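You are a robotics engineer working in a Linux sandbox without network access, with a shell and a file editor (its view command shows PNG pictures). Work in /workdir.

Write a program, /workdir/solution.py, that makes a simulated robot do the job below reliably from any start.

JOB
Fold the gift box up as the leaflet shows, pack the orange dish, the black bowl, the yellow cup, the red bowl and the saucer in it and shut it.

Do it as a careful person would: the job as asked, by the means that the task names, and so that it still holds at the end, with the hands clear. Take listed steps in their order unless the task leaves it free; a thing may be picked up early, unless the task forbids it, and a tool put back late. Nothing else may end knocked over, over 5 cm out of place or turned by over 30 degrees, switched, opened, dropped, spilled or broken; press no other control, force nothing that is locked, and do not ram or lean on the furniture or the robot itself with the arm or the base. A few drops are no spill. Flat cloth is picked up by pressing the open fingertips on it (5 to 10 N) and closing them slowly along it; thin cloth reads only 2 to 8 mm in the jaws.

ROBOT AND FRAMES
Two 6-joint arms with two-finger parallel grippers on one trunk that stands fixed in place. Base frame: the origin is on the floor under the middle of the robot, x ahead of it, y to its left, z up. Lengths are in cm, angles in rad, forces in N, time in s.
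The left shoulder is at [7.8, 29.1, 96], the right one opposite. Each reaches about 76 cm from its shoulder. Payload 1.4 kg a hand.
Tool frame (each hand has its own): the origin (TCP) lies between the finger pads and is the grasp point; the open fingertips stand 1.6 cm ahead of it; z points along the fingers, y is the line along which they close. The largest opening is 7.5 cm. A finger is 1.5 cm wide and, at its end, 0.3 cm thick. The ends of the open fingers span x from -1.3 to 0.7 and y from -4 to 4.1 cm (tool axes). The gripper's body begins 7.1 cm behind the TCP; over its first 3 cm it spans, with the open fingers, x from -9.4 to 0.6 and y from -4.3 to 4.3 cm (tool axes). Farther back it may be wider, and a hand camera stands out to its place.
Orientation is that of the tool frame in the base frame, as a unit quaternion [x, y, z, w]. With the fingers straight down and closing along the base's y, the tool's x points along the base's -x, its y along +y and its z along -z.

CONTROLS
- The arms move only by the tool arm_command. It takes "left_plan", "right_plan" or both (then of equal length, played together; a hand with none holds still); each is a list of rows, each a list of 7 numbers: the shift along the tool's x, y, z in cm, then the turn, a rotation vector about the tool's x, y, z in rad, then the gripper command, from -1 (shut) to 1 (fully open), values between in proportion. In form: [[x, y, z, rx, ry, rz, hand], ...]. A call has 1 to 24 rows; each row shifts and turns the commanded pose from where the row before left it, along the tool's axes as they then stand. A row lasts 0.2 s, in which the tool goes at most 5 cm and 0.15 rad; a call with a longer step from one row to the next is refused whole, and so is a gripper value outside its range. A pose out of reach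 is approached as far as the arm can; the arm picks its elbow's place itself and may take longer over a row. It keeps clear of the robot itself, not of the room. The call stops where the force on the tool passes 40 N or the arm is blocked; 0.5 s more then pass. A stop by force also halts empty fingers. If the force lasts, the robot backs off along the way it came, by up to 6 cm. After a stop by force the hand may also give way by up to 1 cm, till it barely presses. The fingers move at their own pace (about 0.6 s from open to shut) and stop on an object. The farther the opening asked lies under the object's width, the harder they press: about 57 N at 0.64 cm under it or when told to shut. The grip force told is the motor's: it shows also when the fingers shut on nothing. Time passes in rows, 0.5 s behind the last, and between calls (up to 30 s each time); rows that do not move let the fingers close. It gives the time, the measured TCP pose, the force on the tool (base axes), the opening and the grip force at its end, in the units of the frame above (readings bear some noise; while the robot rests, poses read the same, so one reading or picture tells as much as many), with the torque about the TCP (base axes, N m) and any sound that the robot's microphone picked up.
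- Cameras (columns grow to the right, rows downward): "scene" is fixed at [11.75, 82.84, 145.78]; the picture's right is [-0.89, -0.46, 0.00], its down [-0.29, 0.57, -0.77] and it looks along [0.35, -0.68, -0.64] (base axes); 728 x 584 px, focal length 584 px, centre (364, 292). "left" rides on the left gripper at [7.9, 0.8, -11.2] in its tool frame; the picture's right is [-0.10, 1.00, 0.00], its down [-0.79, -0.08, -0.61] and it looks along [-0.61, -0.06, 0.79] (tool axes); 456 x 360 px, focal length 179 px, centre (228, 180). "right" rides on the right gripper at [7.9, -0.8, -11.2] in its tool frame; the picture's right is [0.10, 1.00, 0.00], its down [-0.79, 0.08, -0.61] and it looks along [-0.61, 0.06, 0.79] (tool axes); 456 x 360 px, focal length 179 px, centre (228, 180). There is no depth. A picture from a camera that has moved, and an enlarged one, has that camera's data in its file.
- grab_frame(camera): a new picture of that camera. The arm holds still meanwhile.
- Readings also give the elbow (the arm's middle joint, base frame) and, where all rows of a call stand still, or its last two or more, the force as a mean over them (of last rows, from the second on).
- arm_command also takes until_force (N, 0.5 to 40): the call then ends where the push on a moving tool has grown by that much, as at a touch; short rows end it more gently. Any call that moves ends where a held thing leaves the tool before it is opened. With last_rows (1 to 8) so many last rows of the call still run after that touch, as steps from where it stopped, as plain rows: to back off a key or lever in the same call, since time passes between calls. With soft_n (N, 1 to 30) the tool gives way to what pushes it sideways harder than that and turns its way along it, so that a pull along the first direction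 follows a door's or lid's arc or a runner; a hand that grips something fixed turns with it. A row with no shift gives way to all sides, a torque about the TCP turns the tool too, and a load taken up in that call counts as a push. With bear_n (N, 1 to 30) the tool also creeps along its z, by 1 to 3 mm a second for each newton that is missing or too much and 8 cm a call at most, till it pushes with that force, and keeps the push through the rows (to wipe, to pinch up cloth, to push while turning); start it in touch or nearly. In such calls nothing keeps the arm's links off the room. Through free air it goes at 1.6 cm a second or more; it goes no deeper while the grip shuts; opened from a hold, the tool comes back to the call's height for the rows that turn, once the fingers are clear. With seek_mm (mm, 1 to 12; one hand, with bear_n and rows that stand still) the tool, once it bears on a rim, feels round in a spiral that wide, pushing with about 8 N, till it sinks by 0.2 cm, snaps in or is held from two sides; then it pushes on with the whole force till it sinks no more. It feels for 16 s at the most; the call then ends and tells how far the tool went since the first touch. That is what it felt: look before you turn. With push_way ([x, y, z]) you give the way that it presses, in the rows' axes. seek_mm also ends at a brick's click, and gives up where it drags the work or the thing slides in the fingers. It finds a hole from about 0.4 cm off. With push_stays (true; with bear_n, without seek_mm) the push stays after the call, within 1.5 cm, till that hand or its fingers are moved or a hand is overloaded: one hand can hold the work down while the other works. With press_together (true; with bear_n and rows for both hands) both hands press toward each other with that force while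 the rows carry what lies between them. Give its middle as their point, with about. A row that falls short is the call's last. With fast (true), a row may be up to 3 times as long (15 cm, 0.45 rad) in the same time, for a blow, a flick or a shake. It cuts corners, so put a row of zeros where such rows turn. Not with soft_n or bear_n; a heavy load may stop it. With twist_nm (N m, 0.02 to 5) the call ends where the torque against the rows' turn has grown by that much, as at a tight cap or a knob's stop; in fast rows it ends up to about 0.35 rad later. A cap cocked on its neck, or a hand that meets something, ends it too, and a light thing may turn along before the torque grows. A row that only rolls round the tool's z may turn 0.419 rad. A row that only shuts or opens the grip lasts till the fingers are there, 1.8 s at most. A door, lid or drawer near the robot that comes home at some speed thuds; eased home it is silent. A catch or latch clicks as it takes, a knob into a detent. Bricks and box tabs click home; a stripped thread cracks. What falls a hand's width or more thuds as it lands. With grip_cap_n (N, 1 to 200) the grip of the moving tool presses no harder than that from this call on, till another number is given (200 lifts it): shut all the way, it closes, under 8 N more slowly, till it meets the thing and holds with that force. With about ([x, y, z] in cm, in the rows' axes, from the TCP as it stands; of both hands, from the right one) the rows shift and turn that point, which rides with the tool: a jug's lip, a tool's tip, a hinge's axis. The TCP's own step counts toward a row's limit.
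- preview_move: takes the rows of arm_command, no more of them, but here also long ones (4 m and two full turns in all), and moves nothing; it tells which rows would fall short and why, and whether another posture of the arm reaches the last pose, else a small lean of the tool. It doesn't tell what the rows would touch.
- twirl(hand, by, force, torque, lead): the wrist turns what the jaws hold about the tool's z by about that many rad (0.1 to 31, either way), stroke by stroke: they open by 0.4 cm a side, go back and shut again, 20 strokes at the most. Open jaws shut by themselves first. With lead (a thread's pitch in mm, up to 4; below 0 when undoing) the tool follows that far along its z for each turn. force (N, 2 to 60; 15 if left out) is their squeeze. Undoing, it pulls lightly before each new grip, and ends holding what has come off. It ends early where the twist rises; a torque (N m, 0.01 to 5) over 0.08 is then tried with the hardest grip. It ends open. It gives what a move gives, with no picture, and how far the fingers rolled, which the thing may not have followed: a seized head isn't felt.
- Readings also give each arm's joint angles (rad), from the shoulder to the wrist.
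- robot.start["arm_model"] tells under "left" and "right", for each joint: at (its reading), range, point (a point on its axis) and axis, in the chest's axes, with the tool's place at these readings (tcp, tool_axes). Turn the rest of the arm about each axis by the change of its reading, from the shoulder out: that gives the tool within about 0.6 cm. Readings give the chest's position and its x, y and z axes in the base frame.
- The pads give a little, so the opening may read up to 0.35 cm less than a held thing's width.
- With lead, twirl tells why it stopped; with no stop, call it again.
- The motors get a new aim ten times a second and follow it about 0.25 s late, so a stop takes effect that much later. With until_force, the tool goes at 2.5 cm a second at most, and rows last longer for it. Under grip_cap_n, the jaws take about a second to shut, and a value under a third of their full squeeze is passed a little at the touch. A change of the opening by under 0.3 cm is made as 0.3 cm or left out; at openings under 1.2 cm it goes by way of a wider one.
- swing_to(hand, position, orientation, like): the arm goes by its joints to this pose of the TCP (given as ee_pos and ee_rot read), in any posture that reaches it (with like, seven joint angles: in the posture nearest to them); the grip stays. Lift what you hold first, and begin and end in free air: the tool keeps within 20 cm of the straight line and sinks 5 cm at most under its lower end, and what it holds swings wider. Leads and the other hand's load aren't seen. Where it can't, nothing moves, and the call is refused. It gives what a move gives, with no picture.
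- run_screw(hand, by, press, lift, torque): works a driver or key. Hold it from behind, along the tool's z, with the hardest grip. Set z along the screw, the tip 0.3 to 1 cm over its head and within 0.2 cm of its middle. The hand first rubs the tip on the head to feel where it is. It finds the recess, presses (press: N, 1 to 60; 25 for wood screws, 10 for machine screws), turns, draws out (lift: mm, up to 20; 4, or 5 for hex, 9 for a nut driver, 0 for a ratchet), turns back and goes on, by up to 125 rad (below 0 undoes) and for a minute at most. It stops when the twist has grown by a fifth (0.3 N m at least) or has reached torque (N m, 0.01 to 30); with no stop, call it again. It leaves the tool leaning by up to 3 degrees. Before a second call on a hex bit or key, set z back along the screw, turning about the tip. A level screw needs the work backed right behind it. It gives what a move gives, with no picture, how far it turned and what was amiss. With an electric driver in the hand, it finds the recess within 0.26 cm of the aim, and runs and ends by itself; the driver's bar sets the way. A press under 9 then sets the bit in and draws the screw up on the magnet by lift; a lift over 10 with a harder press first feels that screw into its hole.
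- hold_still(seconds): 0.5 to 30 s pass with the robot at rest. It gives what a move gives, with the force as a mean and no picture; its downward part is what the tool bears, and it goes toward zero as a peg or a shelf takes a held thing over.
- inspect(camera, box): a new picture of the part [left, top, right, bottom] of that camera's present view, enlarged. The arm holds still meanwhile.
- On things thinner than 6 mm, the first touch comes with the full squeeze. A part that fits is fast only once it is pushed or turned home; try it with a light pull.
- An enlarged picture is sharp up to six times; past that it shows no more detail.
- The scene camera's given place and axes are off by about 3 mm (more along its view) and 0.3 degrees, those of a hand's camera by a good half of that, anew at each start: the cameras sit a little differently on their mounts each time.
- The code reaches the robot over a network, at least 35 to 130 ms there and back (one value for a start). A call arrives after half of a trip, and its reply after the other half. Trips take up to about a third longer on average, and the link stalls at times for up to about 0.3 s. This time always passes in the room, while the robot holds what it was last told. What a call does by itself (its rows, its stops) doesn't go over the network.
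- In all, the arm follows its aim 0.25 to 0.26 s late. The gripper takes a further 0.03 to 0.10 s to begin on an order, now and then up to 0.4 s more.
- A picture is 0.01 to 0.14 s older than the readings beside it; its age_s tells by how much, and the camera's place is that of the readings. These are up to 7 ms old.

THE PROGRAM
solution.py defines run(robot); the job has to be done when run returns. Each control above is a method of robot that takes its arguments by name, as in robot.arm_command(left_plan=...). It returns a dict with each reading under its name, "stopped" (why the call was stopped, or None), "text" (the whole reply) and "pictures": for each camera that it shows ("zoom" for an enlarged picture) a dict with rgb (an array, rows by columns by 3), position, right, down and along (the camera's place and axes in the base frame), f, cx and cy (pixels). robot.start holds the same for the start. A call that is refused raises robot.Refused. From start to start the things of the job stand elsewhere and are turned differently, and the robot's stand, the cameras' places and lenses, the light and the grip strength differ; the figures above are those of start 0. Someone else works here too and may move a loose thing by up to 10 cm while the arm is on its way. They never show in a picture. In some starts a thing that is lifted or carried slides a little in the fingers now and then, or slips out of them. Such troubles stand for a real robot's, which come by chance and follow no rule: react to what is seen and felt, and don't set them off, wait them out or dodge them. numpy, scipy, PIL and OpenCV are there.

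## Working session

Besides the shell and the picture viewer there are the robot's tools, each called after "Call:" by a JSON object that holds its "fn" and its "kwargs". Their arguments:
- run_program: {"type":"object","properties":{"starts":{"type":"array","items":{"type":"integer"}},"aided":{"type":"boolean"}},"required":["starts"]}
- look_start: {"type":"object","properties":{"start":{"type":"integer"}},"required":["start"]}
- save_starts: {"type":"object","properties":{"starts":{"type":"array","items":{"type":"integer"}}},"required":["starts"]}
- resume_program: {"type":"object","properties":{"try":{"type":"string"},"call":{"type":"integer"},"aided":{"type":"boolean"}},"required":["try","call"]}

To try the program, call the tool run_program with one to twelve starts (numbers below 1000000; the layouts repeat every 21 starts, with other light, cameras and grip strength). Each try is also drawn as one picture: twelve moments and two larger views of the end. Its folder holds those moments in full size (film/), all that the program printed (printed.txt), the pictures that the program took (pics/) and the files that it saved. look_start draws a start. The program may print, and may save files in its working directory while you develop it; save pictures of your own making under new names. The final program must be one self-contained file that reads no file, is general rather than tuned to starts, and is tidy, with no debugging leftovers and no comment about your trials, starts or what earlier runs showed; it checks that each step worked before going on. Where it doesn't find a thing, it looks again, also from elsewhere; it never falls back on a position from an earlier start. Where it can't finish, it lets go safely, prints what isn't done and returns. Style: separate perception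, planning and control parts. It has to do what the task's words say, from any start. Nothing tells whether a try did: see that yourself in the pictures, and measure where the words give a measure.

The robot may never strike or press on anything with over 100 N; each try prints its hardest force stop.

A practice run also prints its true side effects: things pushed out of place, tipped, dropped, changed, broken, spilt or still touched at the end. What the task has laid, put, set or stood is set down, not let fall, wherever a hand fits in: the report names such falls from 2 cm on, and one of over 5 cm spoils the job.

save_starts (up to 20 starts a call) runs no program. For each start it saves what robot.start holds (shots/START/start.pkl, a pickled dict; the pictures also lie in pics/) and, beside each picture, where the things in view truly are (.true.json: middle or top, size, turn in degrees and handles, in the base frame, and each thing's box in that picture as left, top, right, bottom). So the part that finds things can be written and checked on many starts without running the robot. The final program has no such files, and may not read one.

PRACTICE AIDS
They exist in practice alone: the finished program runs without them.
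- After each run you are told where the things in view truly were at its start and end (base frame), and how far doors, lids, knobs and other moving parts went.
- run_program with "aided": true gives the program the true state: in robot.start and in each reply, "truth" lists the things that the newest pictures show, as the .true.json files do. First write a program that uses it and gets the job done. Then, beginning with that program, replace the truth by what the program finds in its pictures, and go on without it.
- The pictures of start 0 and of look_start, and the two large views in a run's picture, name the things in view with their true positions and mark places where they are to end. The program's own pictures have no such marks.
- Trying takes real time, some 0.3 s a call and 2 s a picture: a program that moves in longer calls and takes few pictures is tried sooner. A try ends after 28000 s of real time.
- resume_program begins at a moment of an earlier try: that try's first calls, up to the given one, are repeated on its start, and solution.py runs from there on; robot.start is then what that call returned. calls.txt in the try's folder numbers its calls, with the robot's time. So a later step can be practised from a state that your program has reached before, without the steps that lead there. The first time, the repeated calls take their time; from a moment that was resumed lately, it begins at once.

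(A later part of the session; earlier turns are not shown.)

```bash
cd /workdir && sed -n 255,513p src/c_see.py
```

```text
    """An estimate from one picture, with its distance from the prior and the rim points that bear it out."""

    def __init__(self, mean, cov, surprise, index, found):
        self.mean, self.cov, self.surprise, self.index, self.found = mean, cov, surprise, index, found

    def judge(self, box, view, suspects):
        """Rates the fit, and tells which panels are astray in it and which it shows clearly."""
        cut, misfit = RIM_CREASE[self.index] == 0, misfit_area(box, view)
        visible, matched, borne = (np.bincount(RIM_PANEL[self.index[part]], minlength=len(NAMES))
                                   for part in (cut, cut & self.found, self.found))
        self.matched, self.share, self.misfit = matched.sum(), matched.sum() / (visible.sum() + 3), misfit
        self.merit = 3 * matched.sum() - 2 * visible.sum() - self.surprise - 2 * misfit
        self.astray = [name for name in NAMES[1:] if name in suspects and misfit > 8
                       or matched[CARRIED[name]].sum() < 0.55 * visible[CARRIED[name]].sum() - 3]
        in_view = view.shows(card_points(box))
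        self.seen = {name for name, part in CARRIED.items() if name not in self.astray
                     and borne[part].sum() >= 8 and in_view[part[CARD_PANEL]].mean() > 0.33}


class Belief:
    """Joint estimate, with covariance, of the box and of the errors of arms and scene camera.

    An arm's part holds joint offsets (6), a shift (3), sag under its own weight (3), give under
    load (6) and a local remainder (6) that fades as the arm moves on.
    """

    ARM = {"left": slice(0, 24), "right": slice(24, 48)}
    SCENE = slice(48, 54)
    INDEX = {name: 54 + i for i, name in enumerate(["x", "y", "yaw"] + NAMES[1:])}
    LOCAL_SPREAD = np.repeat([0.13, 0.004], 3)

    def __init__(self):
        arm = np.concatenate([[0.01] * 3, [0.05] * 3, [1.0] * 3, [0.02] * 3, [0.06] * 6, self.LOCAL_SPREAD])
        spread = np.concatenate([arm, arm, [0.35] * 3, [0.005] * 3, [9, 10, 0.35], [0.003] * 14])
        self.mean = np.zeros(len(spread))
        self.mean[self.INDEX["x"]] = 43.0       # the box is first looked for in front of the robot
        self.cov = np.diag(spread ** 2)
        self.locked, self.contents = False, {}
        self.unseen = set()                     # creases that have changed since a picture showed them
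        for part in self.ARM.values():
            self.mean[part][12:18] = 0.1
            self.tie_shift_to_offsets(part)

    def tie_shift_to_offsets(self, part):
        """The readings place a downward tool to about a centimetre, whatever its turn's error."""
        hand = "left" if part.start == 0 else "right"
        q = inverse(hand, vec(40, 15 * HANDS[hand], TABLE + 8), np.diag([-1.0, 1, -1]))
        rows = self.arm_twist(hand, q, np.zeros(6))[:3]
        gain = self.cov @ rows.T @ np.linalg.inv(rows @ self.cov @ rows.T + 0.7 ** 2 * np.eye(3))
        self.cov = self.cov - gain @ rows @ self.cov

    def arm_twist(self, hand, q, strain):
        """The matrix that gives, from the state, the twist of the true tool from the read one."""
        tcp, rot, (shoulder, elbow, pitch, wrist) = arm_chain(hand, q)
        jac = jacobian(hand, q, tcp)
        out = rz(-HANDS[hand] * q[0])[:, 0]
        levers = vec((pitch + 0.5 * elbow - 1.5 * shoulder) @ out / 50 - 1, (pitch - elbow) @ out / 25 - 1,
                     (wrist + 3 * rot[:, 2] - pitch) @ out / 10)
        matrix = np.zeros((6, len(self.mean)))
        matrix[:, self.ARM[hand]] = np.hstack([jac, np.eye(6, 3), jac[:, 1:4] * levers, -jac * strain, np.eye(6)])
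        return matrix

    def arm_moved(self, hand, joint_change):
        local = np.arange(self.ARM[hand].stop - 6, self.ARM[hand].stop)
        keep = math.exp(-np.linalg.norm(joint_change * vec(2, 2, 2, 1, 1, 0.5)) / 1.0)
        self.mean[local] *= keep
        self.cov[local] *= keep
        self.cov[:, local] *= keep
        self.cov[local, local] += (1 - keep ** 2) * self.LOCAL_SPREAD ** 2

    @property
    def box(self):
        value = {name: float(self.mean[i]) for name, i in self.INDEX.items()}
        return Box(value.pop("x"), value.pop("y"), value.pop("yaw"), value, self.locked, self.contents)

    def spread(self, name):
        index = [self.INDEX[crease] for crease in creases_of(name)]
        return math.sqrt(self.cov[np.ix_(index, index)].sum())

    def unsure(self):
        return [name for name in NAMES[1:] if name != "wall top" and self.spread(name) > 0.06]

    def expect(self, name, value, spread):
        """Starts a quantity anew from a guess."""
        i = self.INDEX[name]
        self.mean[i], self.cov[i], self.cov[:, i] = value, 0, 0
        self.cov[i, i] = spread ** 2

    def expect_angles(self, box, spreads):
        for name, spread in spreads.items():
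            self.expect(name, box.angles[name], spread)

    def loosen(self, name, spread):
        self.cov[self.INDEX[name], self.INDEX[name]] += spread ** 2

    def loosen_place(self, shift):
        for name, spread in (("x", shift), ("y", shift), ("yaw", shift / 12)):
            self.loosen(name, spread)

    def slid(self, place):
        """The box has been taken to about a place."""
        for name, value, spread in zip(("x", "y", "yaw"), place, (1.0, 1.0, 0.08)):
            self.expect(name, value, spread)

    def lock(self):
        """The tabs have clicked, which squares the front wall and the sides, but may leave the inner wall a little high."""
        self.locked = True
        for name in ("front wall", "near side", "far side", "near front ear", "far front ear"):
            self.expect(name, 89.5 * DEG, 1.5 * DEG)
        self.expect("wall top", 81 * DEG, 0.5 * DEG)
        self.expect("inner wall", 98 * DEG, 0.5 * DEG)

    def search(self, view, seed=0):
        """Moves the estimate to where the card's silhouette fits the picture, however far that is."""
        view.correct(self.mean)
        box, generator = self.box, np.random.default_rng(seed)
        points, signs = silhouette_points(box, view)
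        likeness = np.tanh(2 * np.log(rough_card_likeness(view.log) / 0.25 + 1e-3)) * (view.hidden == 0)
        rows = np.vstack([view.twist_per_state, np.eye(len(self.mean))[[self.INDEX[k] for k in ("x", "y", "yaw")]]])
        prior = rows @ self.cov @ rows.T + 1e-10 * np.eye(9)
        root, mean, cov = np.linalg.cholesky(prior), np.zeros(9), 2.5 * np.eye(9)
        for count in (1200, 500, 400, 300, 300, 300, 300):
            draws = generator.multivariate_normal(mean, cov, count)
            scores = silhouette_scores(box, view, points, signs, likeness.astype(np.float32), draws @ root.T)
            best = draws[np.argsort(dot(draws, draws) - scores)[:35]]
            mean, cov = best.mean(0), 1.2 * np.cov(best.T) + 0.1 * cov
        self.mean = self.mean + self.cov @ rows.T @ np.linalg.solve(prior, root @ mean)

    def rim_rows(self, box, view, span, wanted):
        """Linearised equations from a view, the visible rim points and which of them lie on edges."""
        reach = int(np.clip(span * view.scale(box), 2, 40))
        index, points, across, miss, weight = match_rims(box, view, reach, wanted)
        pixels, depth = view.project(points)
        lateral = dot(across, pixels - view.centre)
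        grad = np.column_stack([view.f * across, -lateral]) / depth[:, None] @ view.rot.T
        rows = np.hstack([-grad, np.cross(grad, points - view.moved_pivot)]) @ view.twist_per_state
        rows[:, self.INDEX["x"]], rows[:, self.INDEX["y"]] = grad[:, 0], grad[:, 1]
        rows[:, self.INDEX["yaw"]] = np.cross(points - box.point(UP), grad)[:, 2]
        frames = box.frames()
        for name in NAMES[1:]:
            rot, shift = frames[name]
            moment = np.cross(points - rot @ PANELS[name].hinge - shift, grad) @ (rot @ PANELS[name].axis)
            rows[:, self.INDEX[name]] = moment * CARRIED[name][RIM_PANEL[index]]
        noise = np.hypot(0.5, 0.06 * view.f / depth)
        found = (weight > np.where(RIM_CREASE[index], 0.15, 0.3)) & (np.abs(miss) < 2.5 * noise)
        return rows / noise[:, None], miss / noise, weight, np.maximum(1, 0.3 * reach / noise), index, found

    def fit(self, view, prior, span, wanted=None):
        """Draws the model onto the edges that lie within span cm of it."""
        precision = np.linalg.inv(self.cov)
        spans = [span]
        while spans[-1] > 0.26:
            spans.append(max(0.25, spans[-1] * 0.75))
        for span in [spans[0]] + spans + [0.25]:
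            view.correct(self.mean)
            rows, miss, weight, width, index, found = self.rim_rows(self.box, view, span, wanted)
            step = np.zeros(len(prior))
            for _ in range(3):
                trust = 0.25 * weight * np.minimum(width, 3) / (width ** 2 + (miss - rows @ step) ** 2)
                normal = (rows.T * trust) @ rows + precision
                step = np.linalg.solve(normal, (rows.T * trust) @ miss + precision @ (prior - self.mean))
            self.mean = self.mean + step
        view.correct(self.mean)
        cov = np.linalg.inv(normal)
        return Fit(self.mean, (cov + cov.T) / 2, (self.mean - prior) @ precision @ (self.mean - prior), index, found)

    def scan(self, view, names, known):
        """Tries the angles of one crease, or of two in a row, and takes the best supported."""
        box, kinds, gap = self.box, card_or_table(view), 0.25 * len(names)
        grids = [np.arange(-0.1, 1.65 if name == "front wall" else 2.2,
                           gap / max(4.0, PANELS[name].length * {"back wall": 3, "front wall": 1.7}.get(name, 1)))
                 for name in names]
        shapes = [box.copy(**dict(zip(names, angles))) for angles in itertools.product(*grids)]
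        scores = np.array([0.5 * cv2.sumElems(kinds * silhouette(shape, view))[0] / view.scale(box) ** 2
                           - sum(2 * math.log1p(((shape.angles[name] - box.angles[name]) / self.spread(name)) ** 2 / 4)
                                 for name in names) for shape in shapes])
        best = max(np.argsort(-scores)[:130],
                   key=lambda k: scores[k] + rim_support(shapes[k], view, CARRIED[names[0]] & known, 0.6 * gap))
        for name in names:
            self.mean[self.INDEX[name]] = shapes[best].angles[name]

    def attempt(self, view, prior, span, tried):
        """Fits the panels whose angles are known, then finds the others, unless that fit has been tried before."""
        unsure = self.unsure()

        def known():
            return ~np.any([CARRIED[name] for name in unsure] + [np.zeros(len(NAMES), bool)], 0)

        view.correct(self.mean)
        learn_card_colour(self.box, view)
        fit = self.fit(view, prior, span, known())
        marks = view.project(card_points(self.box)[CARD_PANEL == 0])[0]
        if any(np.abs(marks - other).mean() < 0.1 * view.scale(self.box) for other in tried):
            return None
        tried.append(marks)
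        if unsure:
            while unsure:
                names = [unsure.pop(0)]
                if names == ["front wall"] and "inner wall" in unsure:
                    names.append(unsure.pop(unsure.index("inner wall")))
                self.scan(view, names, known())
            fit = self.fit(view, prior, 0.5)
        fit.judge(self.box, view, self.unseen)
        return fit

    def best_fit(self, view):
        """The best of some fits from several beginnings; the belief is left as it was."""
        prior, fits, tried = self.mean, [], []
        for seed, span in enumerate((0.8, 0.8, 1.3, 0.5)):
            self.mean = prior.copy()
            if seed:
                self.search(view, seed)
            if fit := self.attempt(view, prior, span, tried):
                fits.append(fit)
                if fit.share > 0.88 and fit.surprise < 25 and (seed or fit.matched > 120):
                    break
        self.mean = prior
        return max(fits, key=lambda fit: fit.merit)

    def guessing(self, box, spreads):
        """A copy of the belief in which some creases start anew from those of a box."""
        other = copy.deepcopy(self)
        other.expect_angles(box, spreads)
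        return other

    def doubting(self, astray):
        """A copy of the belief in which the creases that could have led some panels astray are all but unknown."""
        other = copy.deepcopy(self)
        for name in astray:
            for crease in next((chain for chain in CHAINS if name in chain), [name][PANELS[name].parent in astray:]):
                if not (self.locked and crease in CHAINS[0]):
                    other.expect(crease, *((25 * DEG, 15 * DEG) if crease == "wall top" else (self.box.angles[crease], 40 * DEG)))
        return other

    def update(self, view, guesses=(), least_share=0.7):
        """Takes in a picture, under the best of some guesses; where it doesn't show the box, nothing changes."""
        priors = [self.guessing(*guess) for guess in guesses] or [self]
        fit, prior = max(((prior.best_fit(view), prior) for prior in priors), key=lambda pair: pair[0].merit)
        if fit.astray and fit.matched >= 30:
            other = prior.doubting(fit.astray).best_fit(view)
            if other.merit > fit.merit + 20 and other.matched - other.misfit > fit.matched - fit.misfit + 10:
                fit = other
        good = fit.matched >= 30 and fit.share >= least_share and fit.surprise < 80
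        self.last_fit = fit
        if good:
            self.mean, self.cov = fit.mean, fit.cov
            self.unseen -= fit.seen
        view.correct(self.mean)
        return good

    def find_again(self, view):
        """Takes in a picture that shows the box clearly, though some way from where it was believed to be."""
        before = self.mean.copy(), self.cov.copy()
        self.loosen_place(5.0)
        if self.update(view, (), 0.8) and self.last_fit.matched >= 70:
            return True
        self.mean, self.cov = before
        view.correct(self.mean)
        return False
```

```bash
cd /workdir && sed -n 1,440p src/d_plan.py
```

```text
# ======================================================================================
# Planning: the hand's poses for each operation
# ======================================================================================

NO_FORCE = np.zeros(3)
DOWN = axes(-UP, (-1, 0, 0))        # fingers down, camera toward the robot


class Goal:
    """Where a point of the tool is truly to be, and the force it is to exert there."""

    def __init__(self, point, rot, at=TIP, opening=None, force=NO_FORCE, moment=NO_FORCE):
        self.point, self.rot, self.at = np.asarray(point, float), rot, np.asarray(at, float)
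        self.opening, self.force, self.moment = opening, np.asarray(force, float), np.asarray(moment, float)

    @property
    def tcp(self):
        return self.point - self.rot @ self.at

    def but(self, shift=NO_FORCE, **changes):
        values = {**vars(self), **changes}
        values["point"] = values["point"] + shift
        return Goal(**values)

    def backed(self, distance):
        return self.but(-distance * self.rot[:, 2])

    def toward(self, other, part):
        """The goal a part of the way to another one."""
        start = self.tcp + self.rot @ other.at
        moment = self.moment + np.cross(self.point - start, self.force)
        return Goal(start + part * (other.point - start),
                    self.rot @ turn(part * rotvec_of(self.rot.T @ other.rot)), other.at,
                    other.opening, self.force + part * (other.force - self.force), moment + part * (other.moment - moment))


def unloaded(goal):
    return goal.but(force=NO_FORCE, moment=NO_FORCE)


class Section:
    """The cross-section of a crease at a place along it, with a hand that stands across it.

    The hand can be either way round (flip), lean along the crease and roll about it.
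    """

    def __init__(self, box, name, along, flip, lean, roll=0.0):
        at, self.axis, self.out, self.up = box.hinge(name)
        self.name, self.rest, self.roll = name, box.angles[name], roll
        self.origin = at + along * self.axis
        self.length = INNER_WALL_DEPTH if name == "inner wall" else PANELS[name].length
        self.upright = turn(self.out * lean) @ axes(-self.up, flip * self.axis)
        self.outer = vec(0, np.sign(self.upright[:, 1] @ self.out), 0)
        self.corner = 0.5 * abs(math.sin(lean))         # a leaning fingertip's corner is lower by this

    def spin(self, angle):
        return turn(self.axis * angle)

    def on_panel(self, angle, out, up=0.0):
        return self.origin + self.spin(angle) @ (out * self.out + up * self.up)

    def edge(self, angle):
        """The outer corner of the panel's free edge."""
        return self.on_panel(angle, self.length, -CARD / 2)

    def pinch(self, angle, foot, press, thrust, gap=0.0):
        """One fingertip on the card a foot inside the crease, the other at the panel's edge or a gap beyond it."""
        point = self.origin - foot * self.out + (CARD / 2 + self.corner) * self.up
        reach = self.edge(angle) + gap * self.out - point
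        width = math.hypot(reach @ self.out, reach @ self.up)
        return Goal(point, self.spin(math.atan2(reach @ self.up, reach @ self.out)) @ self.upright,
                    TIP - self.outer * width / 2, width, -press * UP - thrust * self.out,
                    crease_moment(self.name, angle, self.rest) * self.axis)

    def fork(self, angle, bite, press=0.0, inner_gap=0.0, outer_gap=0.0):
        """The jaws astride the panel, holding it at an angle unless there are gaps."""
        roll = max(0.0, angle - SQUARE)
        slant = angle - roll
        width = (bite * math.cos(slant) + CARD) / math.sin(slant)
        opening = min(width + inner_gap + outer_gap, FULL_OPENING)
        tip = self.edge(angle) + self.spin(roll) @ ((outer_gap - opening / 2) * self.out
                                                    + (self.corner - bite) * self.up)
        if inner_gap:
            return Goal(tip, self.spin(roll) @ self.upright, TIP, opening)
        moment = crease_moment(self.name, angle, self.rest) * self.axis + np.cross(tip - self.origin, press * UP)
        return Goal(tip, self.spin(roll) @ self.upright, TIP, max(0.0, width - 0.35), -press * UP, moment)

    def clamp(self, angle, foot, roll, press, thrust, gap=0.0):
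        """One fingertip on the card a foot inside the crease, the other finger holding the panel over at an angle."""
        low, slant = CARD / 2 + 0.25 * math.sin(roll), angle - roll
        if slant < SQUARE:
            width = self.length * math.cos(slant) + CARD / 2 + foot * math.cos(roll) - low * math.sin(roll)
        else:
            width = (CARD / 2 + foot * math.sin(angle) + low * math.cos(angle)) / math.sin(slant)
        width = min(width + gap, FULL_OPENING)
        point = self.origin - foot * self.out + (low + self.corner) * self.up
        moment = crease_moment(self.name, angle, self.rest) * self.axis
        return Goal(point, self.spin(roll) @ self.upright, TIP - self.outer * width / 2, width,
                    -press * UP - thrust * self.out, moment)

    def grip(self, angle, out, opening=0.0):
        """The jaws flat on the panel's faces, their tips that far out from the crease."""
        moment = 0.0 if opening else crease_moment(self.name, angle, self.rest)
        return Goal(self.on_panel(angle, out), self.spin(angle - SQUARE) @ self.upright, TIP, opening,
                    moment=moment * self.axis)


INNER_WALL_DEPTH = 4.88         # between the tabs
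LEANS = np.arange(-40, 41, 10) * DEG


class Task:
    """Something for one hand to do, in one of several styles.

    goals() gives the hand's main poses and shapes() the box's at each of them, touched the panels
    that the fingers may meet, and support() the points that need the table under them.  The planner
    sets way, and holder if the other hand has to hold the box.
    """

    name, touched, hands = "box", [], tuple(HANDS)
    holding = way = holder = None
    tries = 14
    brush = 0.0         # how far the hand may push the card aside
    shifts = ()         # other places that the box takes meanwhile, in its own frame

    def __str__(self):
        return f"{type(self).__name__.lower()} the {self.name}"

    def shapes(self, box):
        return [box]

    def support(self, box, style):
        return [box.point((0, 0, 0))]

    def ready(self, goal, distance):
        """Where the hand waits before its first goal."""
        return unloaded(goal).but(distance * UP)


class Hold(Task):
    """Presses the box onto the table with shut fingers."""

    opening, hover = 0.0, 1.0

    def __init__(self, spots, press):
        self.spots, self.press = spots, press

    def ready(self, goal, distance):
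        return unloaded(goal).but(distance * UP, opening=self.opening)

    def styles(self, box):
        leans = [vec(0, 0, 0)] + [rz(a) @ vec(22 * DEG, 0, 0) for a in np.arange(8) * 45 * DEG]
        lying = card_points(box.placed(0, 0, 0))
        lying = cKDTree(lying[lying[:, 2] < TABLE + 0.4, :2])
        spots = [spot for spot in self.spots if lying.query(spot)[0] < 0.9]
        return itertools.product(spots, leans, np.arange(6) * 60 * DEG)

    def awkwardness(self, style):
        return 0.5 * np.linalg.norm(style[1])

    def support(self, box, style):
        return [box.point((*style[0], 0))]

    def goals(self, box, style):
        spot, lean, spin = style
        rot = box.rot @ turn(lean) @ axes(-UP, rz(spin)[:, 0])
        return [Goal(box.point((*spot, CARD)), rot, TIP, 0.0, -self.press * UP)]


class Steady(Hold):
    """Keeps the box from sliding and tipping, with the front wall between the jaws."""

    touched = ["front wall", "wall top", "inner wall", "near front ear", "far front ear"]
    opening, hover = 2.6, 0.0

    def __init__(self, press=8.0):
        super().__init__([(x, -8.33) for x in (-4, 0, 4)], press)

    def styles(self, box):
        return itertools.product(self.spots, [vec(0, lean, 0) for lean in LEANS], (0, math.pi))

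    def goals(self, box, style):
        spot, lean, spin = style
        rot = box.rot @ turn(lean) @ axes(-UP, rz(spin)[:, 0])
        return [Goal(box.point((*spot, 3.4)), rot, TIP, 0.0, -self.press * UP)]


class Drag(Hold):
    """Slides and turns the blank along a path of places: one hand presses on its front part, the other on the lid."""

    holding = Hold([(0, 18), (-4, 27), (4, 27)], 9.0)
    path, tries = None, 50

    def __init__(self):
        super().__init__([(0, -12), (-4, -4), (4, -4), (0, 2)], 9.0)


class Slide(Steady):
    """Does the same for the box, holding it by the finished front wall."""

    path, tries = None, 50

    def __init__(self):
        super().__init__(3.0)


class Fold(Task):
    """Takes a panel to a peak angle."""

    def __init__(self, name, peak):
        self.name, self.peak = name, peak
        self.panel = panel = PANELS[name]
        rim = (panel.outline - panel.hinge[:2]) @ np.column_stack([panel.outward[:2], panel.axis[:2]])
        edge = rim[rim[:, 0] > rim[:, 0].max() - 0.01, 1]
        self.places = (-1.5, 0, 1.5) if name == "inner wall" else np.linspace(edge.min() + 2.5, edge.max() - 2.5, 3)

    def section(self, box, style):
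        return Section(box, self.name, *style)

    def angles(self, box):
        return np.linspace(box.fold(self.name), self.peak, 4)

    def shapes(self, box):
        return [box.folded(self.name, angle) for angle in self.angles(box)]

    @property
    def kept(self):
        return kept_angle(min(self.peak, SIDE_LIMIT) if self.name.endswith("side") else self.peak)

    def outcome(self, box):
        return box.folded(self.name, max(box.fold(self.name), self.kept))

    @property
    def touched(self):
        return creases_of(self.name)

    def styles(self, box):
        return itertools.product(self.places, (1, -1), LEANS)

    def awkwardness(self, style):
        return abs(style[2]) + 0.02 * abs(style[0])


class Prise(Fold):
    """Lifts a panel off the table: one fingertip presses inside the crease, the other on the edge, and the hand rolls."""

    FOOT, GAP, ROLL = 1.0, 0.8, 46 * DEG

    def __init__(self, name, box):
        """The fingers need more force at a panel that points away from the robot."""
        super().__init__(name, box.fold(name) + self.ROLL)
        away = box.hinge(name)[2][0] > 0.6
        self.press, self.thrust, self.squeeze, self.share = (22.0, 4.5, 13.0, 0.36) if away else (20.0, 2.5, 11.0, 0.2)

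    def styles(self, box):
        return itertools.product(self.places, (1, -1), LEANS[2:-2], self.ROLL - vec(0, 6, 12, 18) * DEG)

    def awkwardness(self, style):
        return 3 * abs(style[2]) + 0.02 * abs(style[0]) + 7 * (self.ROLL - style[3])

    def support(self, box, style):
        crease = self.section(box, style)
        return [crease.origin, crease.edge(0) + crease.out]

    def angles(self, box):
        return [box.fold(self.name), self.peak]

    def outcome(self, box):
        return box.copy(**{self.name: box.angles[self.name] + 18 * DEG})

    def goals(self, box, style):
        crease = self.section(box, style)
        return [self.landing(crease, self.GAP), crease.pinch(crease.rest + crease.roll, self.FOOT, self.press, self.thrust)]

    def landing(self, crease, gap):
        """Both fingertips pressed down; the outer one bears a share of it, on the table a gap away from the edge."""
        goal = crease.pinch(crease.rest, self.FOOT, self.press, 0.0 if gap else self.thrust, gap)
        return goal.but(moment=-self.share * self.press * goal.opening * crease.axis)


class Bend(Fold):
    """Folds a raised panel with one hand: the jaws close astride its edge and roll about the crease."""

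    PRESS = 8.0

    def support(self, box, style):
        crease = self.section(box, style)
        return [crease.origin + k * crease.axis for k in (-2, 2)]

    def bite(self, crease):
        return float(np.clip((crease.edge(crease.rest) - crease.origin) @ crease.up - 0.2, 1.3, 2.6))

    def angles(self, box):
        return [max(box.fold(self.name), 20 * DEG), min(SQUARE, self.peak), self.peak]

    def goals(self, box, style):
        crease = self.section(box, style)
        first, *others = self.angles(box)
        return [crease.fork(first, self.bite(crease), 0, 0.7, 0.7)] + [
            crease.fork(angle, self.bite(crease), self.PRESS) for angle in others]


class Flatten(Fold):
    """Folds an upright panel far over, so that it stays upright: one fingertip presses inside it, and the jaws close."""

    PRESS, THRUST = 18.0, 3.5

    def styles(self, box):
        return itertools.product(self.places, (1, -1), LEANS[1:-1], vec(28, 36, 45) * DEG)

    def awkwardness(self, style):
        return abs(style[2]) + 0.02 * abs(style[0]) + 2 * (45 * DEG - style[3])

    def support(self, box, style):
        crease = self.section(box, style)
        return [crease.origin, crease.origin - self.foot(crease) * crease.out]

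    def foot(self, crease):
        """As far in as the jaws open, and as lets the outer fingertip stay on the panel."""
        return min(FULL_OPENING - 0.75 - crease.length * math.cos(crease.rest - 6 * DEG),
                   ((crease.length - 0.6) * math.sin(self.peak - crease.roll) - 0.25) / math.sin(crease.roll))

    def goal(self, crease, foot, angle, gap=0.0):
        roll = float(np.interp(angle / DEG, (65, 115), (6 * DEG, crease.roll)))
        thrust = self.THRUST * crease_moment(self.name, angle, crease.rest) / self.panel.strength
        return crease.clamp(angle, foot, roll, self.PRESS, thrust, gap)

    def stroke(self, crease, foot):
        """Goals up to the peak, as far apart as the jaws' least step."""
        goals = [self.goal(crease, foot, self.peak)]
        for angle in steps(self.peak, crease.rest, DEG):
            goal = self.goal(crease, foot, angle)
            if goal.opening > goals[-1].opening + 0.31:
                goals.append(goal)
        return goals[::-1]

    def goals(self, box, style):
        crease = self.section(box, style)
        foot, (first, *others) = self.foot(crease), self.angles(box)
        return [self.goal(crease, foot, first, 0.6)] + [self.goal(crease, foot, angle) for angle in others]


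class Swing(Fold):
    """Folds an ear: the jaws take it from above and turn about its upright crease."""

    OUT, BITE, AHEAD = 4.2, 1.6, 22 * DEG
    PUSH = 2.5          # inward, since a side that is pushed outward loses some of its fold
    holding = Hold([(-4, -4), (4, -4), (-4, 4), (4, 4), (0, 17), (0, 25), (-5, -12.3), (0, -12.3), (5, -12.3)], 14.0)

    def styles(self, box):
        upward = np.sign(box.hinge(self.name)[1][2])
        return itertools.product([upward * (2.27 - self.BITE)], (1, -1), upward * SQUARE + LEANS[2:-2])

    def awkwardness(self, style):
        return abs(abs(style[2]) - SQUARE)

    def goals(self, box, style):
        return [self.astride(self.section(box, style), 3.2)] + [
            self.turning(box, style, angle).but(opening=0.3) for angle in self.angles(box)[1:]]

    def turning(self, box, style, angle):
        """The ear held at an angle, with its side upright."""
        side = self.panel.parent
        goal = self.section(box.folded(side, SQUARE), style).grip(angle, self.OUT)
        return goal.but(force=-self.PUSH * box.hinge(side)[2])

    def astride(self, crease, opening):
        """The jaws start a little ahead in their turn, as the wrist's range is short."""
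        goal = crease.grip(crease.rest, self.OUT, opening)
        return goal.but(rot=crease.spin(self.AHEAD) @ goal.rot)


FRONT, LID = CHAINS


def with_front(box, *degrees):
    return box.copy(**dict(zip(FRONT, vec(*degrees) * DEG)))


class Roll(Fold):
    """Works on the three panels that are rolled into the front wall."""

    touched = Steady.touched

    def __init__(self, peak=math.pi):
        super().__init__("inner wall", peak)

    def styles(self, box):
        return itertools.product(self.places, (1, -1), LEANS[2:-2])

    def support(self, box, style):
        return [box.point((x, -8, 0)) for x in (-4, 4)]

    def rest(self, box):
        return [box.angles[name] / DEG for name in FRONT]


class Raise(Roll):
    """Pushes the front wall up, with a fingertip at the edge of the inner wall."""

    holding = Hold([(x, y) for x in (-3.5, 0, 3.5) for y in (0, 4)], 18.0)
    OUT, ROLL = 2.4, -25 * DEG

    def __init__(self):
        super().__init__(130 * DEG)

    def stages(self, box):
        """Rows of the front wall's, wall top's and inner wall's angles, and the push inward and downward."""
        return [(*self.rest(box), 2, 0), (4, 6, 26, 3, -3), (20, 9, 34, 3, -2.5), (90, 8, 36, 3, 1)]

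    def outcome(self, box):
        return with_front(box, 50, 5, 22)

    def stage(self, box, angle):
        """The stage at which the inner wall has an angle to the table."""
        rows = np.array(self.stages(box))
        return [np.interp(angle / DEG, np.maximum.accumulate(rows[:, :3].sum(1)), column) for column in rows.T]

    def shape(self, box, angle):
        return with_front(box, *self.stage(box, angle)[:3])

    def angles(self, box):
        return np.linspace(sum(self.rest(box)) * DEG, self.peak, 4)

    def shapes(self, box):
        return [self.shape(box, angle) for angle in self.angles(box)]

    def goal(self, box, style, angle):
        wall = Section(box, "front wall", *style)
        corner = self.shape(box, angle).hinge("inner wall")[0] + style[0] * wall.axis
        finger = wall.spin(max(angle, SQUARE + self.ROLL))
        tip = corner + wall.spin(angle) @ wall.out * INNER_WALL_DEPTH - finger @ wall.out * (INNER_WALL_DEPTH - self.OUT)
        tip += finger @ wall.out * max(0.0, TABLE + 0.3 - tip[2]) / math.cos(self.ROLL) + wall.corner * UP
        tip += CARD * wall.out - finger @ UP * CARD / 2
        inward, down = self.stage(box, angle)[3:]
        return Goal(tip, wall.spin(self.ROLL) @ wall.upright, TIP, 0.0, -inward * wall.out - down * UP)

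    def goals(self, box, style):
```

```bash
cd /workdir && sed -n 440,882p src/d_plan.py
```

```text
    def goals(self, box, style):
        first, *others = [self.goal(box, style, angle) for angle in self.angles(box)]
        return [first.but(box.rot @ vec(0, -1.5, 0))] + others


class Break(Roll):
    """Folds the narrow wall top, which wouldn't give before the inner wall does, in jaws that reach beyond its crease."""

    holding = Hold([(0, 5), (0, 11), (-4, 17), (4, 17), (0, 24)], 14.0)
    TILT, FRONT = 130 * DEG, 25 * DEG       # of the jaws and of the front wall to the table, in the end
    DEPTH, MOMENT = 0.9, 35.0

    def outcome(self, box):
        return with_front(box, 32, 54, 12)

    def stages(self, box):
        """Pairs of the jaws' and the front wall's angles."""
        front = box.fold("front wall")
        tilt = front + box.fold("inner wall")
        return [(tilt, front)] + [(tilt, self.FRONT) for tilt in np.linspace(tilt + 10 * DEG, self.TILT, 3)]

    def shape(self, box, tilt, front):
        return box.copy(**{"front wall": front, "wall top": tilt - front - box.angles["inner wall"]})

    def shapes(self, box):
        return [self.shape(box, *stage) for stage in self.stages(box)]

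    def front_at(self, box, point):
        """The front wall's angle when the inner fingertip is at a point."""
        at, _, out, up = box.hinge("front wall")
        return math.atan2((point - at) @ up, (point - at) @ out) - 2 * DEG

    def goal(self, box, style, tilt, front, moment=MOMENT):
        """The inner fingertip under the crease, the jaws at an angle to the front wall, which they hold back."""
        crease = Section(self.shape(box, tilt, front), "wall top", *style)
        depth = np.interp((tilt - front) / DEG, (50, 80), (self.DEPTH, 0.15))
        return Goal(crease.origin + CARD / 2 * crease.up - depth * crease.out + crease.corner * UP,
                    crease.spin(tilt - front - SQUARE) @ crease.upright, TIP - crease.outer * 0.3, 0.0,
                    -moment / 5.1 * crease.up, moment * crease.axis)

    def astride(self, box, style, opening):
        goal = self.goal(box, style, *self.stages(box)[0], 0.0)
        return goal.but(at=TIP + 1.7 * (goal.at - TIP), opening=opening)

    def goals(self, box, style):
        return [self.astride(box, style, 2.4)] + [self.goal(box, style, *stage) for stage in self.stages(box)[1:]]

    def ready(self, goal, distance):
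        return goal.backed(distance).but(opening=4.4)


class Tuck(Roll):
    """Rolls the inner wall over the ears, then pinches both walls till the tabs are home.

    The outer finger brings the front wall nearly upright before the inner one presses the inner
    wall down, which would otherwise drag the ears along and land on them.
    """

    holding = Hold([(0, 4), (-3.5, 4), (3.5, 4), (0, 11), (0, 17)], 16.0)
    OUT = 2.9
    MARKS, PAST_EARS = (3, 5, 5.5, 6, 7), 6            # stages at which the hand has to catch up
    RESULTS = (90, 78, 101, 3), (52, 50, 55, 8)        # tucked in, or sprung back

    def stage(self, box, stage):
        """The three panels' angles, the hand's roll, the outer finger's gap and its share of the
        load, and the push inward and downward."""
        front, top, inner = self.rest(box)
        rows = np.array([(front, top, inner, -35, 2.5, 0, 1, 0),
                         (max(55, front + 3), top + 10, inner + 7, -48, 1.5, 0, 2, 0.7),
                         (max(60, front + 3), top + 12, inner + 8, -48, 0, 0.5, 3, 1),
                         (75, top + 4, inner + 3, -46, 0, 1, 4, 1),
                         (76, 68, 27 + inner / 2, -28, 0.3, 0.2, 1, 5),
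                         (79, 64, 58, -18, 0.3, 0, 0.5, 8),
                         (88, 76, 70, -8, 0.1, 0, 1, 8),
                         (90, 85, 95, 0, 0, 0, 0, 7)])
        return [np.interp(stage, range(len(rows)), column) for column in rows.T]

    def shapes(self, box):
        return [with_front(box, *self.stage(box, stage)[:3]) for stage in (0, 2, 3, 5, 7)]

    def goal(self, box, style, stage):
        front, top, inner, roll, gap, share, inward, down = self.stage(box, stage)
        wall, crease = Section(box, "front wall", *style), Section(with_front(box, front, top, inner), "inner wall", *style)
        tip = crease.on_panel(crease.rest, self.OUT, -CARD / 2) + wall.corner * UP
        rot, face = wall.spin(roll * DEG) @ wall.upright, -wall.spin(front * DEG) @ wall.up
        width = min(((wall.origin - tip) @ face + CARD / 2) / (rot @ wall.outer @ face) + gap, FULL_OPENING)
        return Goal(tip + share * width * rot @ wall.outer, rot, TIP + (share - 0.5) * width * wall.outer, width,
                    -inward * wall.out - down * UP)

    def goals(self, box, style):
        first, *others = [self.goal(box, style, stage) for stage in (0, 2, 3, 5, 7)]
        return [first.but(box.rot @ vec(0, -1.5, 0))] + others

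    def outcome(self, box):
        return with_front(box, 90, 74, 105)

    def pinch(self, box, style, height, width, press):
        """The inner fingertip at a height, a width away from the front wall's face."""
        goal = self.goal(box, style, self.MARKS[-1])
        point = box.point((box.local(goal.point)[0], width - 8.82, height + 0.5 * abs(math.sin(style[2]))))
        return Goal(point, goal.rot, TIP + np.sign(goal.at - TIP) * width / 2, width, -press * UP)


class Pinch(Tuck):
    """Presses the inner wall, which has stuck short of its slots, against the front wall once more."""

    holding = None

    def shapes(self, box):
        return [box]

    def outcome(self, box):
        return Seat().outcome(box)

    def goals(self, box, style):
        return [self.pinch(box, style, 3.5, 3.2, 0).but(box.rot @ vec(0, -0.7, 0))]


class Seat(Roll):
    """Presses on the top of the front wall till the tabs are right home."""

    HEIGHT = 5.4

    def styles(self, box):
        return itertools.product((-3, 0, 3), (1, -1), LEANS[2:-2])

    def support(self, box, style):
        return [box.point((style[0], -8, 0))]

    def shapes(self, box):
        return [box]

    def outcome(self, box):
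        box = with_front(box, 90, 90, 90)
        box.locked = True
        return box

    def goals(self, box, style):
        along, flip, lean = style
        return [Goal(box.point((along, -8.15, self.HEIGHT)), box.rot @ ry(lean) @ axes(-UP, (0, flip, 0)),
                     TIP, 0.0, -20 * UP)]


class Lift(Fold):
    """Begins to fold the back wall up, lifting the lid by its flap."""

    holding = Steady()
    touched = ["flap"]
    OUT, FLEX = 2.0, 4 * DEG
    PULL = 3.5          # keeps the lid's own crease straight

    def __init__(self, peak=46 * DEG):
        super().__init__("back wall", peak)

    def styles(self, box):
        return itertools.product((-3, 0, 3), (1, -1), LEANS)

    def outcome(self, box):
        return box.copy(**{"back wall": 13 * DEG, "lid": 5 * DEG})

    def shape(self, box, angle):
        flex = self.FLEX * min(1.0, (angle - box.fold("back wall")) / (13 * DEG))
        return box.copy(**{"back wall": angle, "lid": box.fold("lid") + flex})

    def shapes(self, box):
        return [self.shape(box, angle) for angle in self.angles(box)]

    def goal(self, box, style, angle, opening=0.0):
        flap = Section(self.shape(box, angle), "flap", *style)
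        goal = flap.grip(flap.rest, self.OUT, opening)
        return goal if opening else goal.but(force=1.2 * flap.up + self.PULL * flap.out)

    def goals(self, box, style):
        first, *others = self.angles(box)
        return [self.goal(box, style, first, 2.4)] + [self.goal(box, style, angle) for angle in others]

    def ready(self, goal, distance):
        return unloaded(goal).backed(distance)


class Push(Fold):
    """Pushes the lifted lid up with shut fingers, which folds the back wall."""

    holding = Steady()
    touched = ["lid", "flap"]

    def __init__(self, peak=100 * DEG):
        super().__init__("lid", peak)

    def styles(self, box):
        return itertools.product((-3, 0, 3), (1, -1), LEANS[1:-1], vec(-33, -45) * DEG)

    def rest(self, box):
        """The lid's angle to the table."""
        return box.fold("back wall") + box.fold("lid")

    def outcome(self, box):
        return box.copy(**{"back wall": 46 * DEG, "lid": 8 * DEG})

    def shape(self, box, angle):
        back = min(SQUARE, box.fold("back wall") + 0.85 * (angle - self.rest(box)))
        return box.copy(**{"back wall": back, "lid": angle - back})

    def angles(self, box):
        return np.linspace(self.rest(box), self.peak, 3)

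    def shapes(self, box):
        return [self.shape(box, angle) for angle in self.angles(box)]

    def goal(self, box, style, angle):
        """The fingers' side against the lid's end at first, their tips on its face later."""
        wall = Section(box, "back wall", *style)
        corner = self.shape(box, angle).hinge("flap")[0] + style[0] * wall.axis
        finger = wall.spin(max(angle, SQUARE + wall.roll))
        bite = np.interp(angle / DEG, (120, 150), (3.2, 5.5))
        return Goal(corner - finger @ (bite * wall.out + (CARD + wall.corner) * UP), wall.spin(wall.roll) @ wall.upright,
                    TIP, 0.0, 1.5 * wall.spin(angle)[:, 2])

    def goals(self, box, style):
        first, *others = [self.goal(box, style, angle) for angle in self.angles(box)]
        return [first.but(-unit(first.force))] + others

    def ready(self, goal, distance):
        return unloaded(goal).backed(distance)


class Shoehorn(Steady):
    """Holds the front wall and leans away from the lid, so that the flap lands on the inner finger.

    As the hand rolls up again, that finger guides the flap in behind the wall.
    """

    touched = Steady.touched + ["flap"]
    WIDE, STEEP = 48 * DEG, 24 * DEG

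    def styles(self, box):
        return itertools.product([(x, -8.33) for x in (-3.5, 0, 3.5)], [vec(0, lean, 0) for lean in LEANS[2:-2]],
                                 (0, math.pi))

    def leaning(self, box, style, lean, slack=0.0, press=0.0):
        """The outer fingertip stays on the wall's face, and the inner finger lies on its top."""
        upright = super().goals(box, style)[0].rot
        opening = 0.98 * math.cos(lean) + 1.9 * math.sin(lean) + slack
        outer = vec(0, -np.sign(upright[:, 1] @ box.rot[:, 1]), 0)
        return Goal(box.point((style[0][0], -8.82, 3.45)), turn(box.rot[:, 0] * lean) @ upright,
                    TIP + outer * opening / 2, opening, -press * UP)

    def goals(self, box, style):
        wide, steep = (self.leaning(box, style, lean) for lean in (self.WIDE, self.STEEP))
        return 3 * super().goals(box, style) + [wide, wide, steep, wide.backed(4)]


class Shut(Push):
    """Pushes the raised lid over and down."""

    holding = Shoehorn()
    UPRIGHT = 118 * DEG         # up to here the lid would tip the box if that weren't held fast
    LANDED, GUIDED = 157 * DEG, 170 * DEG
    RESULTS = (90, 90, 2), (80, 75, 8), (60, 40, 10)

    def __init__(self):
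        super().__init__(math.pi)

    def outcome(self, box):
        return box.copy(**{"back wall": SQUARE, "lid": SQUARE, "flap": SQUARE})

    def angles(self, box):
        first = self.rest(box)
        return [first, max(first, 95 * DEG), max(first, self.UPRIGHT), 138 * DEG, self.LANDED, 166 * DEG, self.peak]


class Press(Hold):
    """Presses a lid home that has sprung up a little."""

    name, touched = "lid", ["lid", "flap"]

    def __init__(self):
        super().__init__([(x, -4) for x in (-3, 0, 3)], 12.0)

    def outcome(self, box):
        return Shut().outcome(box)

    def shapes(self, box):
        return [self.outcome(box)]

    def goals(self, box, style):
        return [super().goals(box, style)[0].but(5.1 * UP)]


class Grasp(Task):
    """Has the jaws round a dish that stands at one of some spots, given in the box frame.

    The hand leans toward a heading, about the line along which it closes.
    """

    BITE = 1.1          # of the fingertips beyond the rim

    def __init__(self, name, spots, spare):
        self.name, self.dish, self.spots = name, DISHES[name], spots
        self.width = 2 * self.dish.radius
        self.opening = min(FULL_OPENING, self.width + spare)

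    def styles(self, box):
        return itertools.product(self.spots, np.arange(24) * 15 * DEG, vec(-8, 0, 12, 24, 32, 40) * DEG)

    def grip(self, style):
        """What can't change while the dish is held."""
        return style[2]

    def awkwardness(self, style):
        return abs(style[2])

    def goal(self, centre, heading, lean):
        """The pads at the rim of a dish whose foot is at a point of the base frame."""
        return Goal(centre + (self.dish.height - 0.1) * UP, rz(heading) @ ry(-lean) @ DOWN,
                    TIP - self.BITE * vec(0.3, 0, 1), self.opening)

    def goals(self, box, style):
        goal = self.goal(box.point(style[0]), box.yaw + style[1], *style[2:])
        return [goal, goal.but(7 * UP)]


class Nip(Grasp):
    """Has the jaws astride the wall of a dish, which lets the hand lean farther."""

    def __init__(self, name, spots, leans):
        super().__init__(name, spots, 0.0)
        self.width, self.opening, self.leans = 0.3, 1.9, leans

    def styles(self, box):
        return itertools.product(self.spots, np.arange(24) * 15 * DEG, self.leans, (1, -1))

    def grip(self, style):
        return style[3]

    def goal(self, centre, heading, lean, flip):
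        rim = centre + rz(heading) @ vec(0.15 - self.dish.radius, 0, self.dish.height)
        bite = (self.dish.height - 0.15 - (self.opening / 2 + 0.25) * math.sin(48 * DEG)) / math.cos(48 * DEG)
        return Goal(rim, rz(heading) @ ry(-lean) @ axes(-UP, (0, flip, 0)), TIP - bite * UP, self.opening)


class Park(Grasp):
    """Puts a dish, which is taken in a way that the planner sets, somewhere else on the table."""

    taken = None

    def __init__(self, name, spots):
        super().__init__(name, spots, 1.5)

    def taking(self, box, centre):
        spot = box.local(centre)
        return Grasp(self.name, [spot], 1.2 if box.locked and np.abs(spot[:2]).max() < 8 else 2.6)


class Draw(Nip):
    """Brings a far dish nearer, holding it by its wall."""

    taken = None

    def __init__(self, name, spots):
        super().__init__(name, spots, [DISHES[name].flare])

    def taking(self, box, centre):
        return Nip(self.name, [box.local(centre)], vec(40, 48, 56) * DEG)


class Pack(Park):
    """Puts a dish in a free corner of the box, or the last one in the middle."""

    MIDDLE, HALF = vec(0, 0.5), vec(6.3, 7.0)       # of the floor that the wings and the flap leave free
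    LAST = list(DISHES)[-1]
    brush = 0.4

    def __init__(self, name, box):
        radius = DISHES[name].radius
        corner = unit(self.HALF - radius) * (radius + DISHES[self.LAST].radius + 0.8)
        slots = [vec(0, 0)] if name == self.LAST else [corner * (x, y) for x in (-1, 1) for y in (-1, 1)]
        self.dish = DISHES[name]
        spots = sorted((self.eased(self.MIDDLE + slot, box) for slot in slots), key=lambda row: -row[0])
        Grasp.__init__(self, name, [spot for gap, spot in spots if gap > min(0.1, spots[0][0] - 0.1)], 0.7)

    def gaps(self, spots, box):
        """How clear of the other dishes and of the floor's rim the dish is at some spots."""
        gaps = np.minimum((self.HALF + 0.6 - np.abs(spots[:, :2] - self.MIDDLE)).min(1) - self.dish.radius, 0.6)
        for name, centre in box.contents.items():
            gaps = np.minimum(gaps, np.linalg.norm(spots - centre, axis=1) - self.dish.radius - DISHES[name].radius)
        return gaps

    def eased(self, slot, box):
        """The best gap and its spot, at or near a slot."""
        spots = level_grid(vec(*slot, CARD), (1.6, 1.61), 0.2).reshape(-1, 3)
        gaps = self.gaps(spots, box)
        best = np.argmax(gaps - 0.2 * np.linalg.norm(spots[:, :2] - slot, axis=1))
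        return gaps[best], spots[best]

    def outcome(self, box):
        box = box.copy()
        box.contents[self.name] = min(self.spots, key=lambda spot: (spot[1], spot[0]))
        return box


def next_task(box, attempts):
    """What the leaflet and the packing ask for next; None when the box is shut."""
    angle = {name: value / DEG for name, value in box.angles.items()}
    ears = [f"{side} {end} ear" for end in ("front", "back") for side in ("near", "far")]

    def erect(name, least, peak):
        """A panel that keeps springing back too far is folded farther each time, and less is asked of it."""
        if angle[name] < 13:
            return Prise(name, box)
        if angle[name] < 48:
            return Bend(name, 112 * DEG)
        again = min(attempts[f"flatten the {name}"], 4)
        return Flatten(name, min(peak + 3 * again, 174) * DEG) if angle[name] < least - 2 * again else None

    def steps_in_order():
        if not box.locked:
            rolled = box.fold("inner wall") / DEG
            if angle["front wall"] < 30 and rolled < 45:
                yield erect("near side", 0, 0)
                if rolled < 9:
                    yield Prise("inner wall", box)
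                least = 83 if max(angle[ear] for ear in ears) < 40 else 70
                yield from (erect(side, least, 162) for side in ("far side", "near side"))
                yield from (Swing(ear, 148 * DEG) for ear in ears
                            if angle[ear] < 84 - 3 * attempts[f"swing the {ear}"])
                yield Raise()
            if rolled < 140:
                yield Break() if rolled < 45 else Tuck()
            yield Pinch() if attempts[str(Pinch())] < attempts[str(Seat())] else Seat()
        if angle["wall top"] < 85:
            yield Seat()
        lid = angle["back wall"] + angle["lid"]
        if lid < 8:
            yield from (erect(wing, 90, 168) for wing in ("near wing", "far wing"))
            yield erect("flap", 68, 132)
        if lid < 36:
            yield Lift() if lid < 8 or angle["back wall"] < 9 - 2 * attempts[str(Lift())] else Push()
        yield from (Pack(name, box) for name in DISHES if name not in box.contents)
        if lid < 172:
            yield Shut() if lid < 150 else Press()

    return next(filter(None, steps_in_order()), None)
```

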